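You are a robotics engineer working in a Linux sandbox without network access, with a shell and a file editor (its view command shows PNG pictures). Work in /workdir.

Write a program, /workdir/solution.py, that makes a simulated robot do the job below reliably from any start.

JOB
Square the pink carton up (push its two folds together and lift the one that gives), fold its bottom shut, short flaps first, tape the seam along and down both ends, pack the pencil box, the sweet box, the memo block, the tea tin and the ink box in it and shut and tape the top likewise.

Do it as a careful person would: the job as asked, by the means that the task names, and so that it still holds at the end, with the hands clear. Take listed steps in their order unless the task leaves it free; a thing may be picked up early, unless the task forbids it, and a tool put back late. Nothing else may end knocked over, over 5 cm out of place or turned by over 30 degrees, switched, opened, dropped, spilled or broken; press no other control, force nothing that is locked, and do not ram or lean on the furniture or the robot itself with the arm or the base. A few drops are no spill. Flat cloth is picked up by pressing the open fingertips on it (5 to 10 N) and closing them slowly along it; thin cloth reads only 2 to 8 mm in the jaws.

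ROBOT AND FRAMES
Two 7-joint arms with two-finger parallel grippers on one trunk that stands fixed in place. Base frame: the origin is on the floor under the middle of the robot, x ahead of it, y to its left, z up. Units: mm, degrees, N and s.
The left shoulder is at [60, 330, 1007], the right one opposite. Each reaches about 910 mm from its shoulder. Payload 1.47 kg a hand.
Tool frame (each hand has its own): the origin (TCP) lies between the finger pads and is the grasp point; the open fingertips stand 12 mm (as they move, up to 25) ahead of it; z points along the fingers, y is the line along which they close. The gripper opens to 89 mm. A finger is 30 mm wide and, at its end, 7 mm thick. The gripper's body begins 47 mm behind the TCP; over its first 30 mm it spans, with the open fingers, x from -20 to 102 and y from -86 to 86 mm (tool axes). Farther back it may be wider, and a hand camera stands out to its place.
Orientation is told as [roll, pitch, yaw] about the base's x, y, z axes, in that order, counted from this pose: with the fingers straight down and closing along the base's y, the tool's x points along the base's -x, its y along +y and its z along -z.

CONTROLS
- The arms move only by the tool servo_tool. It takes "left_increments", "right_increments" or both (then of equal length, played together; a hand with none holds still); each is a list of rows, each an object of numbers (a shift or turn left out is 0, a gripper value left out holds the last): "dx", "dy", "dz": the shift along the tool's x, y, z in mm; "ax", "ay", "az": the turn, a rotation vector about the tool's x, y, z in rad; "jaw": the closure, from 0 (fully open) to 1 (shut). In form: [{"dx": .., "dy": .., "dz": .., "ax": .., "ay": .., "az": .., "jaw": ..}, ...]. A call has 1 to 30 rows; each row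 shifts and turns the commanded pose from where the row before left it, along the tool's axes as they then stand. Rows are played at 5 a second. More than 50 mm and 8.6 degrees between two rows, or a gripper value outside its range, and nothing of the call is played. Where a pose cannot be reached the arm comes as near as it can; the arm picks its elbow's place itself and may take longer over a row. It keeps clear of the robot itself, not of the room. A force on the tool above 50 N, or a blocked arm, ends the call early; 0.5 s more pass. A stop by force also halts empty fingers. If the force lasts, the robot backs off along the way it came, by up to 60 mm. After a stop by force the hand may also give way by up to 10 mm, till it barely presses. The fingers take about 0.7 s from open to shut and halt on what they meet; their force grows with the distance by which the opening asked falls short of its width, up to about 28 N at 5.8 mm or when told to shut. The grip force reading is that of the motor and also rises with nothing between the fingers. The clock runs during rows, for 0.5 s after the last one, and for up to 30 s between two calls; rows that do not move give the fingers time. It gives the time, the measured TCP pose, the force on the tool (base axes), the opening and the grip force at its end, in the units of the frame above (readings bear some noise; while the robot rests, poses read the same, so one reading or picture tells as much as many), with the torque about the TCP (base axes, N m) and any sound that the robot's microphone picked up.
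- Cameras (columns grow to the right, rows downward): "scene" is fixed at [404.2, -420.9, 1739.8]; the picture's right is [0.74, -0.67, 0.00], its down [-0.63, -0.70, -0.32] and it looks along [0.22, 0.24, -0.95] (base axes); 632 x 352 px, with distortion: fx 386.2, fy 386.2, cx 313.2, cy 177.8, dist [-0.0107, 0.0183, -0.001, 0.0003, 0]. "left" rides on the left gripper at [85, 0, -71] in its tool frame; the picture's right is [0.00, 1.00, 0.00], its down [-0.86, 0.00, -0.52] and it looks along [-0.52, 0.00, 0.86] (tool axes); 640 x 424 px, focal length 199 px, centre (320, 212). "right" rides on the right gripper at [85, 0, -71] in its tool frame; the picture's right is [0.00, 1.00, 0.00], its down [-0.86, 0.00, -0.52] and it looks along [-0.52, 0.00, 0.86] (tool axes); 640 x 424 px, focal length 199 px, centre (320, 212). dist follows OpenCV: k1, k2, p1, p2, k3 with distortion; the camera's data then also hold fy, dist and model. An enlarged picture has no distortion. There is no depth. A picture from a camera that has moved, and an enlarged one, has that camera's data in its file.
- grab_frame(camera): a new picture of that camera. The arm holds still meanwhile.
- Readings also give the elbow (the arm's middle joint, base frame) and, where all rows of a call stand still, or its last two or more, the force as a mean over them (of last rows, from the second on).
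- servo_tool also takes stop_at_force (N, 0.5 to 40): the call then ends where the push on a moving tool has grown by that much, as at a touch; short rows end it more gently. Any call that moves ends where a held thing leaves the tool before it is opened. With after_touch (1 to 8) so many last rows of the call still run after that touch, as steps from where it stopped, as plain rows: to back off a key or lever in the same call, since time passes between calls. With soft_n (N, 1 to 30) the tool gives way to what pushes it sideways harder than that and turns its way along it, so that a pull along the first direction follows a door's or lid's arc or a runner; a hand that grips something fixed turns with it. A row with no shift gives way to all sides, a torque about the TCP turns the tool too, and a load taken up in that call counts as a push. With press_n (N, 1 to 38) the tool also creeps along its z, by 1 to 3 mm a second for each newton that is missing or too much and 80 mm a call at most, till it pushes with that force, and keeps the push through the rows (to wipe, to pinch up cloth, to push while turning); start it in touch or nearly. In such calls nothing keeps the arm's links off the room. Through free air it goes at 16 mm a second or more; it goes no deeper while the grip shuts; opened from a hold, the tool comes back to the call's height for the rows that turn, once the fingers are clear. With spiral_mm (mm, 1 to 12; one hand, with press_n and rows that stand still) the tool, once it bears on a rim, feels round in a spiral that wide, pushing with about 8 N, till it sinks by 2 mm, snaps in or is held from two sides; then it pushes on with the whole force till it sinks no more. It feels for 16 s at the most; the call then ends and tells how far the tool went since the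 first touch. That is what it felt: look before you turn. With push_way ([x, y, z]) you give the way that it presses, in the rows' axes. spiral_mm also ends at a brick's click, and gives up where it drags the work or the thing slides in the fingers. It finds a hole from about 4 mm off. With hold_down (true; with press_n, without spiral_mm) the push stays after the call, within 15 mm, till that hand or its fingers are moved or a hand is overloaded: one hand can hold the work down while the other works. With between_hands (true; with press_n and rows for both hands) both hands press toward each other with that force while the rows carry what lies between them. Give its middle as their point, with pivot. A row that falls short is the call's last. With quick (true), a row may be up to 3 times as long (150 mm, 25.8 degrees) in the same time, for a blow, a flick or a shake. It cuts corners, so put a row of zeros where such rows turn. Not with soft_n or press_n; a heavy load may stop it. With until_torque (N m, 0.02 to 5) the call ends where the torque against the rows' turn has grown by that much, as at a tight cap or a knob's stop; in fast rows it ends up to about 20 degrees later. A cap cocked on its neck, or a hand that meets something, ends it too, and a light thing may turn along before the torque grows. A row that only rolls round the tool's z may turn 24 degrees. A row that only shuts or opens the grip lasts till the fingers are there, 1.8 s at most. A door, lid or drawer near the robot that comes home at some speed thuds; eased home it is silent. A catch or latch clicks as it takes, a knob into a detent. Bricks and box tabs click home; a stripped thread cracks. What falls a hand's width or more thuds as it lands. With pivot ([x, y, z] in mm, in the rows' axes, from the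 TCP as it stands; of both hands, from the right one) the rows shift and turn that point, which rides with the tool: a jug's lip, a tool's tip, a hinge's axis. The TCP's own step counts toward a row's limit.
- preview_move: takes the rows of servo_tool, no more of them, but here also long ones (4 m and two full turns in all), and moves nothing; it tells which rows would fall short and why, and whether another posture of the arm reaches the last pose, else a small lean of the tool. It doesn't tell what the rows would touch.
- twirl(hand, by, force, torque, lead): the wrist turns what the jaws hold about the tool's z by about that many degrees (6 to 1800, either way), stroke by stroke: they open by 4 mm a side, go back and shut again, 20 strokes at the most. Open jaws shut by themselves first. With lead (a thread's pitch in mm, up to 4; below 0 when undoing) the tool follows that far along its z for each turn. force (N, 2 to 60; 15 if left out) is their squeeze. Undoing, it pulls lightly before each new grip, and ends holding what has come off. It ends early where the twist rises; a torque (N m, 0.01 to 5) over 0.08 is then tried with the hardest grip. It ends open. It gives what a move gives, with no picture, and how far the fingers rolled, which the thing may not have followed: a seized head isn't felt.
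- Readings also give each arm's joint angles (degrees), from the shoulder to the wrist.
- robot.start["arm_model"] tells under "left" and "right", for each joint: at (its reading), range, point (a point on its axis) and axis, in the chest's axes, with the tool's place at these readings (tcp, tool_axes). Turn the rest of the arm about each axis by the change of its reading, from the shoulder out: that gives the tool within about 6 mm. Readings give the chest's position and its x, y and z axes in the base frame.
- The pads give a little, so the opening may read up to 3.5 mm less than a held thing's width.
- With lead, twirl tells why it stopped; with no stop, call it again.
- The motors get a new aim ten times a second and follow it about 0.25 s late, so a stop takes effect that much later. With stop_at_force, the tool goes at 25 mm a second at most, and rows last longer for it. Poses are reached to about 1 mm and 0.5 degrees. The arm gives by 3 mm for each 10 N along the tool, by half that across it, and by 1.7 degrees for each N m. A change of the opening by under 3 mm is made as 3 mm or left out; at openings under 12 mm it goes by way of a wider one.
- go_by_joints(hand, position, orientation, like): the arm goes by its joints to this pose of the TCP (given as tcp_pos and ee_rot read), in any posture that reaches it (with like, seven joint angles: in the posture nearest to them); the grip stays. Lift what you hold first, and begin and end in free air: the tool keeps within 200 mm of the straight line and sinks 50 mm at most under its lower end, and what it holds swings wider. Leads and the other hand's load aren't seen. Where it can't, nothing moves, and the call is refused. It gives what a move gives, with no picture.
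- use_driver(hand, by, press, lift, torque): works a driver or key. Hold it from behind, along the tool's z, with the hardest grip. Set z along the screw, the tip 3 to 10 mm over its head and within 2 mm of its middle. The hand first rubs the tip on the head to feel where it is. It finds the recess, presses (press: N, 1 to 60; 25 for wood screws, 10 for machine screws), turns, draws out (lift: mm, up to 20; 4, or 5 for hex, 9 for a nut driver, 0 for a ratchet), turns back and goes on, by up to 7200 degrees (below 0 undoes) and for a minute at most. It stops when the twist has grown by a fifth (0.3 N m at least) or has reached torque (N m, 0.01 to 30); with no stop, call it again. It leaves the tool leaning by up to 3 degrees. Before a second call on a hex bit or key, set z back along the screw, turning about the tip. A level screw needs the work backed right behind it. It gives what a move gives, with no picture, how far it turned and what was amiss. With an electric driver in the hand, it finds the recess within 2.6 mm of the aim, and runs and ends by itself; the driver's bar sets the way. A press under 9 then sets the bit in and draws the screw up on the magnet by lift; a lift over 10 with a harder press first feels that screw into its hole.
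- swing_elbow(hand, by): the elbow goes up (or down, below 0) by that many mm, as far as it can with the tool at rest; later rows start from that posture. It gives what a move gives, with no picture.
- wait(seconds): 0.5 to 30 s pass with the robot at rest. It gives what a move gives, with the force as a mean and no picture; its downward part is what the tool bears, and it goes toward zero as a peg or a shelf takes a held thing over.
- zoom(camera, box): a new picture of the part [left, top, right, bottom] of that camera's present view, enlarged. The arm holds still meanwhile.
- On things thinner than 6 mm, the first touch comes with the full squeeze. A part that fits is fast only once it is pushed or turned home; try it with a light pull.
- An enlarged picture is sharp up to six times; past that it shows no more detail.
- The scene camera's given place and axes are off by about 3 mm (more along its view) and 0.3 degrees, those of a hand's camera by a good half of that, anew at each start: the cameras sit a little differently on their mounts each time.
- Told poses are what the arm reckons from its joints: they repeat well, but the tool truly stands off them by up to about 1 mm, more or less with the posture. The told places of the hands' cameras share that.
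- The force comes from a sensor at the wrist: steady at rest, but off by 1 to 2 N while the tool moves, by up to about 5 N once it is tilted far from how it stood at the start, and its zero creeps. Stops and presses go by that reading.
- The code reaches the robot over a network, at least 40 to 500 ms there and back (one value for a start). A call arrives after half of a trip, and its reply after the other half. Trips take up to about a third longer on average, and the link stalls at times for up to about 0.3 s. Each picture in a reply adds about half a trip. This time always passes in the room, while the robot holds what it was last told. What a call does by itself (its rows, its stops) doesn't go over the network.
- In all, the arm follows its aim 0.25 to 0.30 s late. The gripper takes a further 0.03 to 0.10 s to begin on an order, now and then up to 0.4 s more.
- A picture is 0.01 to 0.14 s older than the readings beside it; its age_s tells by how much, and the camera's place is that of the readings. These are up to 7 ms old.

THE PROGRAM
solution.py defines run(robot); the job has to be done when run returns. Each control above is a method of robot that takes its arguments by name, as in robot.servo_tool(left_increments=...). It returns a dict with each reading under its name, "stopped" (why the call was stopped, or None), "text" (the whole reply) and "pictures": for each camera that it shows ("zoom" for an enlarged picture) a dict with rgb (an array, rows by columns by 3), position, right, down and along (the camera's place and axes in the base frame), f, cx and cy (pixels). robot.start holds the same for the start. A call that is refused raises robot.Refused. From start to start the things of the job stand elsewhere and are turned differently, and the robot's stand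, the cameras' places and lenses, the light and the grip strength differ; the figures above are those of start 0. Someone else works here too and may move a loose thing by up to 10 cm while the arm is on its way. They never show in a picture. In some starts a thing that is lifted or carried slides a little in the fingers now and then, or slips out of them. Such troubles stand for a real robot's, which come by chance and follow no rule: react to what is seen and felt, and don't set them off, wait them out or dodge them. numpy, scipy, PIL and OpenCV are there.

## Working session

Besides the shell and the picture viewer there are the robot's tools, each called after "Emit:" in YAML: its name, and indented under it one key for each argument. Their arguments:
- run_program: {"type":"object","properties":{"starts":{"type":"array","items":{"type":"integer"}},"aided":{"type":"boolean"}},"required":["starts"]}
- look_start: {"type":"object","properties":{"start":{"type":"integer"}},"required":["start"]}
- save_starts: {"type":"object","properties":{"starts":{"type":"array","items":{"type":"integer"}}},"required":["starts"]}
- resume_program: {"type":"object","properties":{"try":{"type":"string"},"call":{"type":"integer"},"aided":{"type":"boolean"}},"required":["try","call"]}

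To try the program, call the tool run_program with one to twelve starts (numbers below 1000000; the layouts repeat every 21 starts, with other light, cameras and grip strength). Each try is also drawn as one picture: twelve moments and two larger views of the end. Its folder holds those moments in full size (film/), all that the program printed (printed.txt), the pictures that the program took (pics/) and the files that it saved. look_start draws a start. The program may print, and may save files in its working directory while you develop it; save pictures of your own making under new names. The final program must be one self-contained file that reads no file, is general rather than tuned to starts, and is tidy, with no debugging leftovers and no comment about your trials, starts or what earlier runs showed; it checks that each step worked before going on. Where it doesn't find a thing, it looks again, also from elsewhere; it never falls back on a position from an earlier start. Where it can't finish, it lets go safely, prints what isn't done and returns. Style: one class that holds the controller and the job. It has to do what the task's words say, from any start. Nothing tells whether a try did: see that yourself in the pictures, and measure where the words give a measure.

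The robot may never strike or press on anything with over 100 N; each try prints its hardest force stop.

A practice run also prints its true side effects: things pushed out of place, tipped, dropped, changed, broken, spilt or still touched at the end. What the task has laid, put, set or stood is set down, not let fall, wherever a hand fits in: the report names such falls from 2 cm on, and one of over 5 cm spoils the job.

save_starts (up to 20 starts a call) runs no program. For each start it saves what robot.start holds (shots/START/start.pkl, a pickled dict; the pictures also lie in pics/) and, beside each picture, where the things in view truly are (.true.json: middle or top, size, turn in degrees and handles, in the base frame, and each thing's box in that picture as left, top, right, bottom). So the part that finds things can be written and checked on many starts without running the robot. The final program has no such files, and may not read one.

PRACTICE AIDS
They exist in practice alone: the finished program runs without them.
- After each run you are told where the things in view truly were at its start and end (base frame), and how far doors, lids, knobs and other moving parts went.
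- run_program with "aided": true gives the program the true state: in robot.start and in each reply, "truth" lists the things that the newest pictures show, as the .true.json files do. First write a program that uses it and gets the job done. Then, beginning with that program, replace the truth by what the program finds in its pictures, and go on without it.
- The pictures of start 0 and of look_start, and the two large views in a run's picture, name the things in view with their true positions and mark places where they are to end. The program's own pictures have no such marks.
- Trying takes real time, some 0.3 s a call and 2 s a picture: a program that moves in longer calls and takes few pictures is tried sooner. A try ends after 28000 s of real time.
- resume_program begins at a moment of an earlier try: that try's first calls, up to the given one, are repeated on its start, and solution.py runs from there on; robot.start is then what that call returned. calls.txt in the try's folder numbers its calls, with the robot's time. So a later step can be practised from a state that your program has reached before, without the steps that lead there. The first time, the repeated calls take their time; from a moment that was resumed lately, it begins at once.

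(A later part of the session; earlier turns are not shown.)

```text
truly, at the end (base frame, mm): pink carton middle [529.0, -48.0, 792.0], turned 91.0 degrees; pencil box middle [566.0, -43.0, 758.0], turned -88.0 degrees; pink carton inside top [606.0, -47.0, 748.0], turned 91.0 degrees; sweet box middle [638.0, 27.0, 760.0], turned -179.0 degrees; memo block middle [649.0, -122.0, 762.0], turned -179.0 degrees; tea tin middle [644.0, -43.0, 762.0], turned -39.0 degrees; ink box middle [564.0, -48.0, 789.0], turned 90.0 degrees; pink carton left top flap middle [607.0, -117.0, 841.0], turned to 87.1 degrees (shut 90.0, open 0.0); pink carton right top flap middle [605.0, 21.0, 839.0], turned to 90.7 degrees (shut 90.0, open 0.0); pink carton left wall middle [607.0, -155.0, 792.0], turned to 90.6 degrees (shut 90.0, open 0.0); pink carton right wall middle [605.0, 59.0, 792.0], turned to 90.6 degrees (shut 90.0, open 0.0); pink carton back top flap middle [709.0, -47.0, 871.0], turned to -43.4 degrees (shut 90.0, open 0.0); pink carton front top flap middle [503.0, -48.0, 871.0], turned to -42.9 degrees (shut 90.0, open 0.0); pink carton left bottom flap middle [607.0, -117.0, 745.0], turned to 89.7 degrees (shut 90.0, open 0.0); pink carton right bottom flap middle [605.0, 21.0, 745.0], turned to 89.7 degrees (shut 90.0, open 0.0); pink carton back wall middle [683.0, -48.0, 792.0], turned to 89.4 degrees (shut 90.0, open 0.0)
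truly, parts that move: pink carton back bottom flap turns from 90 (shut) to 0 (open) degrees: 0 at the start, 0 to 90.5 on the way, 90 at the end; pink carton front bottom flap turns from 90 (shut) to 0 (open) degrees: 0 at the start, 0 to 90.4 on the way, 90 at the end; pink carton left bottom flap turns from 90 (shut) to 0 (open) degrees: 0 at the start, 0 to 157.7 on the way, 89.7 at the end; pink carton back wall turns from 90 (shut) to 0 (open) degrees: 178 at the start, 45 to 178 on the way, 89.4 at the end; pink carton left wall turns from 90 (shut) to 0 (open) degrees: 2 at the start, 2 to 135 on the way, 90.6 at the end; pink carton back top flap turns from 90 (shut) to 0 (open) degrees: 0 at the start, -76.2 to 1.2 on the way, -43.4 at the end; pink carton front top flap turns from 90 (shut) to 0 (open) degrees: 0 at the start, -75.3 to 0.6 on the way, -42.9 at the end; pink carton left top flap turns from 90 (shut) to 0 (open) degrees: 0 at the start, 0 to 143.6 on the way, 87.1 at the end
Attempt 1 to fold the top's short flaps failed: a short flap stands up
Attempt 2 to fold the top's short flaps failed: a short flap stands up
Attempt 3 to fold the top's short flaps failed: a short flap stands up
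Attempt 4 to fold the top's short flaps failed: a short flap stands up
Attempt 5 to fold the top's short flaps failed: a short flap stands up
Attempt 6 to fold the top's short flaps failed: a short flap stands up
Attempt 7 to fold the top's short flaps failed: a short flap stands up
Not done: fold the top's short flaps; fold the top's long flaps; tape the top

start 108: the program ran to its end; ended at 1602 s after 644 calls; force stops 0; side effects: none; picture: runs/065_start108/film.png
truly, at the start (base frame, mm): pencil box middle [878.0, 153.0, 751.0], turned -119.0 degrees; pink carton inside top [672.0, -134.0, 818.0], turned -119.0 degrees; sweet box middle [631.0, 204.0, 753.0], turned -17.0 degrees; memo block middle [663.0, 45.0, 755.0], turned -126.0 degrees; tea tin middle [729.0, 253.0, 759.0], turned -3.0 degrees; ink box middle [556.0, 25.0, 760.0], turned 36.0 degrees; pink carton back bottom flap middle [561.0, -244.0, 751.0], turned to 0.0 degrees (shut 90.0, open 0.0); pink carton right bottom flap middle [550.0, -272.0, 744.0], turned to -0.0 degrees (shut 90.0, open 0.0); pink carton front bottom flap middle [633.0, -113.0, 742.0], turned to 0.0 degrees (shut 90.0, open 0.0); pink carton back wall middle [639.0, -287.0, 751.0], turned to 178.0 degrees (shut 90.0, open 0.0); pink carton left bottom flap middle [651.0, -88.0, 748.0], turned to 0.0 degrees (shut 90.0, open 0.0); pink carton left wall middle [726.0, -129.0, 748.0], turned to 2.0 degrees (shut 90.0, open 0.0); pink carton back top flap middle [717.0, -330.0, 751.0], turned to 0.0 degrees (shut 90.0, open 0.0); pink carton front top flap middle [789.0, -199.0, 742.0], turned to 0.0 degrees (shut 90.0, open 0.0); pink carton left top flap middle [800.0, -170.0, 748.0],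 turned to 0.0 degrees (shut 90.0, open 0.0)
truly, at the end (base frame, mm): pink carton middle [608.0, -122.0, 792.0], turned 164.0 degrees; pink carton back top flap middle [640.0, -11.0, 843.0], turned to 90.3 degrees (shut 90.0, open 0.0); pink carton front top flap middle [618.0, -85.0, 843.0], turned to 90.2 degrees (shut 90.0, open 0.0); pink carton right top flap middle [563.0, -30.0, 839.0], turned to 90.0 degrees (shut 90.0, open 0.0); pink carton back wall middle [651.0, 26.0, 792.0], turned to 89.6 degrees (shut 90.0, open 0.0); pink carton left top flap middle [696.0, -66.0, 839.0], turned to 90.0 degrees (shut 90.0, open 0.0); pink carton right wall middle [527.0, -19.0, 792.0], turned to 90.4 degrees (shut 90.0, open 0.0); pink carton left wall middle [732.0, -76.0, 792.0], turned to 90.4 degrees (shut 90.0, open 0.0); pink carton back bottom flap middle [640.0, -11.0, 742.0], turned to 90.0 degrees (shut 90.0, open 0.0)
truly, parts that move: pink carton back bottom flap turns from 90 (shut) to 0 (open) degrees: 0 at the start, 0 to 90.4 on the way, 90 at the end; pink carton right bottom flap turns from 90 (shut) to 0 (open) degrees: -0 at the start, -0 to 155.9 on the way, 89.7 at the end; pink carton front bottom flap turns from 90 (shut) to 0 (open) degrees: 0 at the start, 0 to 90.5 on the way, 90 at the end; pink carton back wall turns from 90 (shut) to 0 (open) degrees: 178 at the start, 45 to 178 on the way, 89.6 at the end; pink carton left bottom flap turns from 90 (shut) to 0 (open) degrees: 0 at the start, 0 to 151 on the way, 89.7 at the end; pink carton left wall turns from 90 (shut) to 0 (open) degrees: 2 at the start, 2 to 135 on the way, 90.4 at the end; pink carton back top flap turns from 90 (shut) to 0 (open) degrees: 0 at the start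, -73.8 to 90.3 on the way, 90.3 at the end; pink carton front top flap turns from 90 (shut) to 0 (open) degrees: 0 at the start, -77.6 to 90.3 on the way, 90.2 at the end
Attempt 1 to move the goods aside failed: the tea tin was missed
Attempt 1 to tape the bottom failed: the tape gun has slid

start 106: the program ran to its end; ended at 1516 s after 783 calls; force stops 0; side effects: none; picture: runs/065_start106/film.png
truly, at the start (base frame, mm): pink carton middle [715.0, -222.0, 742.0], turned -104.0 degrees; pencil box middle [791.0, 21.0, 751.0], turned -71.0 degrees; pink carton inside top [671.0, -212.0, 818.0], turned -104.0 degrees; sweet box middle [642.0, 127.0, 753.0], turned 161.0 degrees; memo block middle [680.0, -34.0, 755.0], turned -134.0 degrees; tea tin middle [548.0, -8.0, 759.0], turned 79.0 degrees; ink box middle [731.0, 161.0, 760.0], turned 53.0 degrees; pink carton back bottom flap middle [592.0, -347.0, 751.0], turned to 0.0 degrees (shut 90.0, open 0.0); pink carton front bottom flap middle [628.0, -201.0, 742.0], turned to 0.0 degrees (shut 90.0, open 0.0); pink carton left bottom flap middle [639.0, -173.0, 748.0], turned to 0.0 degrees (shut 90.0, open 0.0); pink carton back wall middle [678.0, -368.0, 751.0], turned to 178.0 degrees (shut 90.0, open 0.0); pink carton left wall middle [722.0, -193.0, 748.0], turned to 2.0 degrees (shut 90.0, open 0.0)
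truly, at the end (base frame, mm): pink carton middle [609.0, -123.0, 792.0], turned 163.0 degrees; pink carton back top flap middle [647.0, -13.0, 843.0], turned to 90.3 degrees (shut 90.0, open 0.0); pink carton front top flap middle [620.0, -86.0, 843.0], turned to 90.2 degrees (shut 90.0, open 0.0); pink carton right top flap middle [568.0, -31.0, 839.0], turned to 90.0 degrees (shut 90.0, open 0.0); pink carton back wall middle [658.0, 23.0, 792.0], turned to 88.4 degrees (shut 90.0, open 0.0); pink carton left top flap middle [700.0, -68.0, 839.0], turned to 90.0 degrees (shut 90.0, open 0.0); pink carton right wall middle [531.0, -19.0, 792.0], turned to 91.6 degrees (shut 90.0, open 0.0); pink carton left wall middle [736.0, -80.0, 792.0], turned to 91.6 degrees (shut 90.0, open 0.0)
truly, parts that move: pink carton back bottom flap turns from 90 (shut) to 0 (open) degrees: 0 at the start, 0 to 90.3 on the way, 90 at the end; pink carton front bottom flap turns from 90 (shut) to 0 (open) degrees: 0 at the start, 0 to 90.3 on the way, 90 at the end; pink carton left bottom flap turns from 90 (shut) to 0 (open) degrees: 0 at the start, 0 to 150.6 on the way, 89.7 at the end; pink carton back wall turns from 90 (shut) to 0 (open) degrees: 178 at the start, 45 to 178 on the way, 88.4 at the end; pink carton left wall turns from 90 (shut) to 0 (open) degrees: 2 at the start, 2 to 135 on the way, 91.6 at the end; pink carton left top flap turns from 90 (shut) to 0 (open) degrees: 0 at the start, 0 to 143.5 on the way, 90 at the end; pink carton front top flap turns from 90 (shut) to 0 (open) degrees: 0 at the start, -73.5 to 90.3 on the way, 90.2 at the end; pink carton back top flap turns from 90 (shut) to 0 (open) degrees: 0 at the start, -75.8 to 90.3 on the way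, 90.3 at the end
Attempt 1 to move the goods aside failed: the fingers met something
Attempt 2 to move the goods aside failed: the sweet box is not seen
Attempt 3 to move the goods aside failed: the sweet box is not seen
Attempt 4 to move the goods aside failed: a held thing slipped out
Attempt 5 to move the goods aside failed: the sweet box was missed
Attempt 6 to move the goods aside failed: the sweet box was missed
Attempt 1 to pack the sweet box failed: the sweet box is not seen
Attempt 2 to pack the sweet box failed: the sweet box is not seen
Attempt 3 to pack the sweet box failed: the sweet box is not seen

start 119: the program ran to its end; ended at 1563 s after 694 calls; force stops 0; side effects: none; picture: runs/065_start119/film.png
truly, at the start (base frame, mm): pink carton middle [637.0, -93.0, 742.0], turned -87.0 degrees; pencil box middle [839.0, 114.0, 751.0], turned 39.0 degrees; pink carton inside top [592.0, -96.0, 818.0], turned -87.0 degrees; sweet box middle [580.0, 213.0, 753.0], turned -30.0 degrees; memo block middle [729.0, 139.0, 755.0], turned 4.0 degrees; tea tin middle [520.0, 51.0, 759.0], turned 3.0 degrees; ink box middle [841.0, -39.0, 760.0], turned 172.0 degrees; pink carton back bottom flap middle [557.0, -248.0, 751.0], turned to 0.0 degrees (shut 90.0, open 0.0); pink carton front bottom flap middle [548.0, -98.0, 742.0], turned to 0.0 degrees (shut 90.0, open 0.0); pink carton left bottom flap middle [550.0, -68.0, 748.0], turned to 0.0 degrees (shut 90.0, open 0.0); pink carton back wall middle [646.0, -243.0, 751.0], turned to 178.0 degrees (shut 90.0, open 0.0); pink carton left wall middle [635.0, -63.0, 748.0], turned to 2.0 degrees (shut 90.0, open 0.0); pink carton left top flap middle [720.0, -58.0, 748.0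], turned to 0.0 degrees (shut 90.0, open 0.0); pink carton front top flap middle [726.0, -88.0, 742.0], turned to 0.0 degrees (shut 90.0, open 0.0); pink carton back top flap middle [734.0, -238.0, 751.0], turned to 0.0 degrees (shut 90.0, open 0.0)
truly, at the end (base frame, mm): pink carton middle [612.0, -122.0, 792.0], turned 165.0 degrees; pink carton back top flap middle [643.0, -11.0, 843.0], turned to 90.3 degrees (shut 90.0, open 0.0); pink carton front top flap middle [622.0, -86.0, 843.0], turned to 90.2 degrees (shut 90.0, open 0.0); pink carton right top flap middle [566.0, -31.0, 839.0], turned to 90.0 degrees (shut 90.0, open 0.0); pink carton back wall middle [653.0, 26.0, 792.0], turned to 89.6 degrees (shut 90.0, open 0.0); pink carton left top flap middle [699.0, -65.0, 839.0], turned to 90.0 degrees (shut 90.0, open 0.0); pink carton right wall middle [529.0, -21.0, 792.0], turned to 90.4 degrees (shut 90.0, open 0.0); pink carton left wall middle [736.0, -75.0, 792.0], turned to 90.4 degrees (shut 90.0, open 0.0); blue tape gun middle [694.0, -509.0, 769.0], turned 4.0 degrees
truly, parts that move: pink carton back bottom flap turns from 90 (shut) to 0 (open) degrees: 0 at the start, 0 to 90.4 on the way, 90 at the end; pink carton front bottom flap turns from 90 (shut) to 0 (open) degrees: 0 at the start, 0 to 90.4 on the way, 90 at the end; pink carton left bottom flap turns from 90 (shut) to 0 (open) degrees: 0 at the start, 0 to 160.9 on the way, 89.7 at the end; pink carton back wall turns from 90 (shut) to 0 (open) degrees: 178 at the start, 45 to 178 on the way, 89.6 at the end; pink carton left wall turns from 90 (shut) to 0 (open) degrees: 2 at the start, 2 to 135 on the way, 90.4 at the end; pink carton left top flap turns from 90 (shut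) to 0 (open) degrees: 0 at the start, 0 to 143.5 on the way, 90 at the end; pink carton front top flap turns from 90 (shut) to 0 (open) degrees: 0 at the start, -76.6 to 90.3 on the way, 90.2 at the end; pink carton back top flap turns from 90 (shut) to 0 (open) degrees: 0 at the start, -74.4 to 90.3 on the way, 90.3 at the end
Attempt 1 to move the goods aside failed: the sweet box is not seen
Attempt 2 to move the goods aside failed: the sweet box is not seen
Attempt 3 to move the goods aside failed: the sweet box is not seen
Attempt 4 to move the goods aside failed: the sweet box was missed

start 103: the program ran to its end; ended at 1589 s after 641 calls; force stops 0; side effects: none; picture: runs/065_start103/film.png
truly, at the start (base frame, mm): pink carton middle [610.0, -232.0, 742.0], turned -79.0 degrees; pencil box middle [857.0, 121.0, 751.0], turned 159.0 degrees; pink carton inside top [567.0, -241.0, 818.0], turned -79.0 degrees; sweet box middle [535.0, -33.0, 753.0], turned 104.0 degrees; memo block middle [639.0, -33.0, 755.0], turned 56.0 degrees; tea tin middle [624.0, 86.0, 759.0], turned 170.0 degrees; ink box middle [781.0, -140.0, 760.0], turned 38.0 degrees; pink carton back bottom flap middle [553.0, -397.0, 751.0], turned to 0.0 degrees (shut 90.0, open 0.0); pink carton front bottom flap middle [523.0, -250.0, 742.0], turned to 0.0 degrees (shut 90.0, open 0.0); pink carton left bottom flap middle [521.0, -220.0, 748.0], turned to 0.0 degrees (shut 90.0, open 0.0); pink carton back wall middle [640.0, -379.0, 751.0], turned to 178.0 degrees (shut 90.0, open 0.0); pink carton left wall middle [604.0, -203.0, 748.0], turned to 2.0 degrees (shut 90.0, open 0.0); pink carton back top flap middle [727.0, -362.0, 751.0], turned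 to 0.0 degrees (shut 90.0, open 0.0); pink carton left top flap middle [688.0, -186.0, 748.0], turned to 0.0 degrees (shut 90.0, open 0.0); pink carton front top flap middle [697.0, -215.0, 742.0], turned to 0.0 degrees (shut 90.0, open 0.0)
truly, at the end (base frame, mm): pink carton middle [608.0, -125.0, 792.0], turned 164.0 degrees; pink carton back top flap middle [643.0, -15.0, 843.0], turned to 90.3 degrees (shut 90.0, open 0.0); pink carton front top flap middle [618.0, -88.0, 843.0], turned to 90.2 degrees (shut 90.0, open 0.0); pink carton right top flap middle [564.0, -34.0, 839.0], turned to 90.0 degrees (shut 90.0, open 0.0); pink carton back wall middle [653.0, 22.0, 792.0], turned to 88.5 degrees (shut 90.0, open 0.0); pink carton left top flap middle [697.0, -69.0, 839.0], turned to 90.0 degrees (shut 90.0, open 0.0); pink carton right wall middle [528.0, -23.0, 792.0], turned to 91.5 degrees (shut 90.0, open 0.0); pink carton left wall middle [733.0, -80.0, 792.0], turned to 91.5 degrees (shut 90.0, open 0.0)
truly, parts that move: pink carton back bottom flap turns from 90 (shut) to 0 (open) degrees: 0 at the start, 0 to 90.5 on the way, 90 at the end; pink carton front bottom flap turns from 90 (shut) to 0 (open) degrees: 0 at the start, 0 to 90.4 on the way, 90 at the end; pink carton left bottom flap turns from 90 (shut) to 0 (open) degrees: 0 at the start, 0 to 157 on the way, 89.7 at the end; pink carton back wall turns from 90 (shut) to 0 (open) degrees: 178 at the start, 45 to 178 on the way, 88.5 at the end; pink carton left wall turns from 90 (shut) to 0 (open) degrees: 2 at the start, 2 to 135 on the way, 91.5 at the end; pink carton back top flap turns from 90 (shut) to 0 (open) degrees: 0 at the start, -73.5 to 90.3 on the way, 90.3 at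 the end; pink carton left top flap turns from 90 (shut) to 0 (open) degrees: 0 at the start, 0 to 143.4 on the way, 90 at the end; pink carton front top flap turns from 90 (shut) to 0 (open) degrees: 0 at the start, -76.6 to 90.3 on the way, 90.2 at the end
Attempt 1 to pack the pencil box failed: the pencil box is not seen
Attempt 2 to pack the pencil box failed: the pencil box is not seen

start 23: the program ran to its end; ended at 1227 s after 566 calls; force stops 0; side effects: none; picture: runs/065_start23/film.png
truly, at the start (base frame, mm): pink carton middle [630.0, -36.0, 742.0], turned -84.0 degrees; pencil box middle [842.0, 185.0, 751.0], turned 14.0 degrees; pink carton inside top [586.0, -41.0, 818.0], turned -84.0 degrees; sweet box middle [531.0, 186.0, 753.0], turned 8.0 degrees; memo block middle [824.0, 79.0, 755.0], turned -78.0 degrees; tea tin middle [704.0, 294.0, 759.0], turned -9.0 degrees; ink box middle [801.0, 277.0, 760.0], turned -114.0 degrees; pink carton back bottom flap middle [558.0, -195.0, 751.0], turned to 0.0 degrees (shut 90.0, open 0.0); pink carton back wall middle [647.0, -185.0, 751.0], turned to 178.0 degrees (shut 90.0, open 0.0); pink carton front bottom flap middle [542.0, -46.0, 742.0], turned to 0.0 degrees (shut 90.0, open 0.0); pink carton back top flap middle [735.0, -176.0, 751.0], turned to 0.0 degrees (shut 90.0, open 0.0); pink carton left bottom flap middle [543.0, -16.0, 748.0], turned to 0.0 degrees (shut 90.0, open 0.0); pink carton left wall middle [627.0, -6.0, 748.0], turned to 2.0 degrees (shut 90.0, open 0.0); blue tape gun middle [689.0, -463.0, 769.0], turned 5.0 degrees; pink carton front top flap middle [719.0, -27.0, 742.0], turned to 0.0 degrees (shut 90.0, open 0.0); pink carton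 left top flap middle [711.0, 3.0, 748.0], turned to 0.0 degrees (shut 90.0, open 0.0)
truly, at the end (base frame, mm): pink carton middle [606.0, -124.0, 792.0], turned 165.0 degrees; pink carton back top flap middle [640.0, -13.0, 843.0], turned to 90.3 degrees (shut 90.0, open 0.0); pink carton front top flap middle [616.0, -87.0, 843.0], turned to 90.2 degrees (shut 90.0, open 0.0); pink carton right top flap middle [562.0, -32.0, 839.0], turned to 90.0 degrees (shut 90.0, open 0.0); pink carton back wall middle [650.0, 24.0, 792.0], turned to 89.0 degrees (shut 90.0, open 0.0); pink carton left top flap middle [695.0, -67.0, 839.0], turned to 90.0 degrees (shut 90.0, open 0.0); pink carton right wall middle [525.0, -21.0, 792.0], turned to 91.0 degrees (shut 90.0, open 0.0); blue tape gun middle [688.0, -463.0, 769.0], turned 4.0 degrees; pink carton left wall middle [731.0, -78.0, 792.0], turned to 91.0 degrees (shut 90.0, open 0.0)
truly, parts that move: pink carton back bottom flap turns from 90 (shut) to 0 (open) degrees: 0 at the start, 0 to 90.4 on the way, 90 at the end; pink carton back wall turns from 90 (shut) to 0 (open) degrees: 178 at the start, 45 to 178 on the way, 89 at the end; pink carton front bottom flap turns from 90 (shut) to 0 (open) degrees: 0 at the start, 0 to 90.4 on the way, 90 at the end; pink carton back top flap turns from 90 (shut) to 0 (open) degrees: 0 at the start, -74.1 to 90.3 on the way, 90.3 at the end; pink carton left bottom flap turns from 90 (shut) to 0 (open) degrees: 0 at the start, 0 to 147.5 on the way, 89.7 at the end; pink carton left wall turns from 90 (shut) to 0 (open) degrees: 2 at the start, 2 to 135 on the way, 91 at the end; pink carton front top flap turns from 90 (shut) to 0 (open) degrees: 0 at the start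, -75.7 to 90.3 on the way, 90.2 at the end; pink carton left top flap turns from 90 (shut) to 0 (open) degrees: 0 at the start, 0 to 143.5 on the way, 90 at the end
```

```bash
cd /workdir; ls; ls runs 2>/dev/null | tail -15; wc -l src/*
```

```text
__pycache__
dev
g0.png
g1.png
m.png
m1.png
m12.png
m13.png
m16.png
m2.png
m3.png
pics
runs
shots
solution.py
src
start0
059_start68
060_start51
061_start51
065_start103
065_start106
065_start108
065_start112
065_start117
065_start119
065_start23
065_start68
065_start76
065_start86
065_start91
065_start94
  234 src/ctl.py
  208 src/head.py
  887 src/job.py
  582 src/see.py
    2 src/tail.py
 1913 total
```

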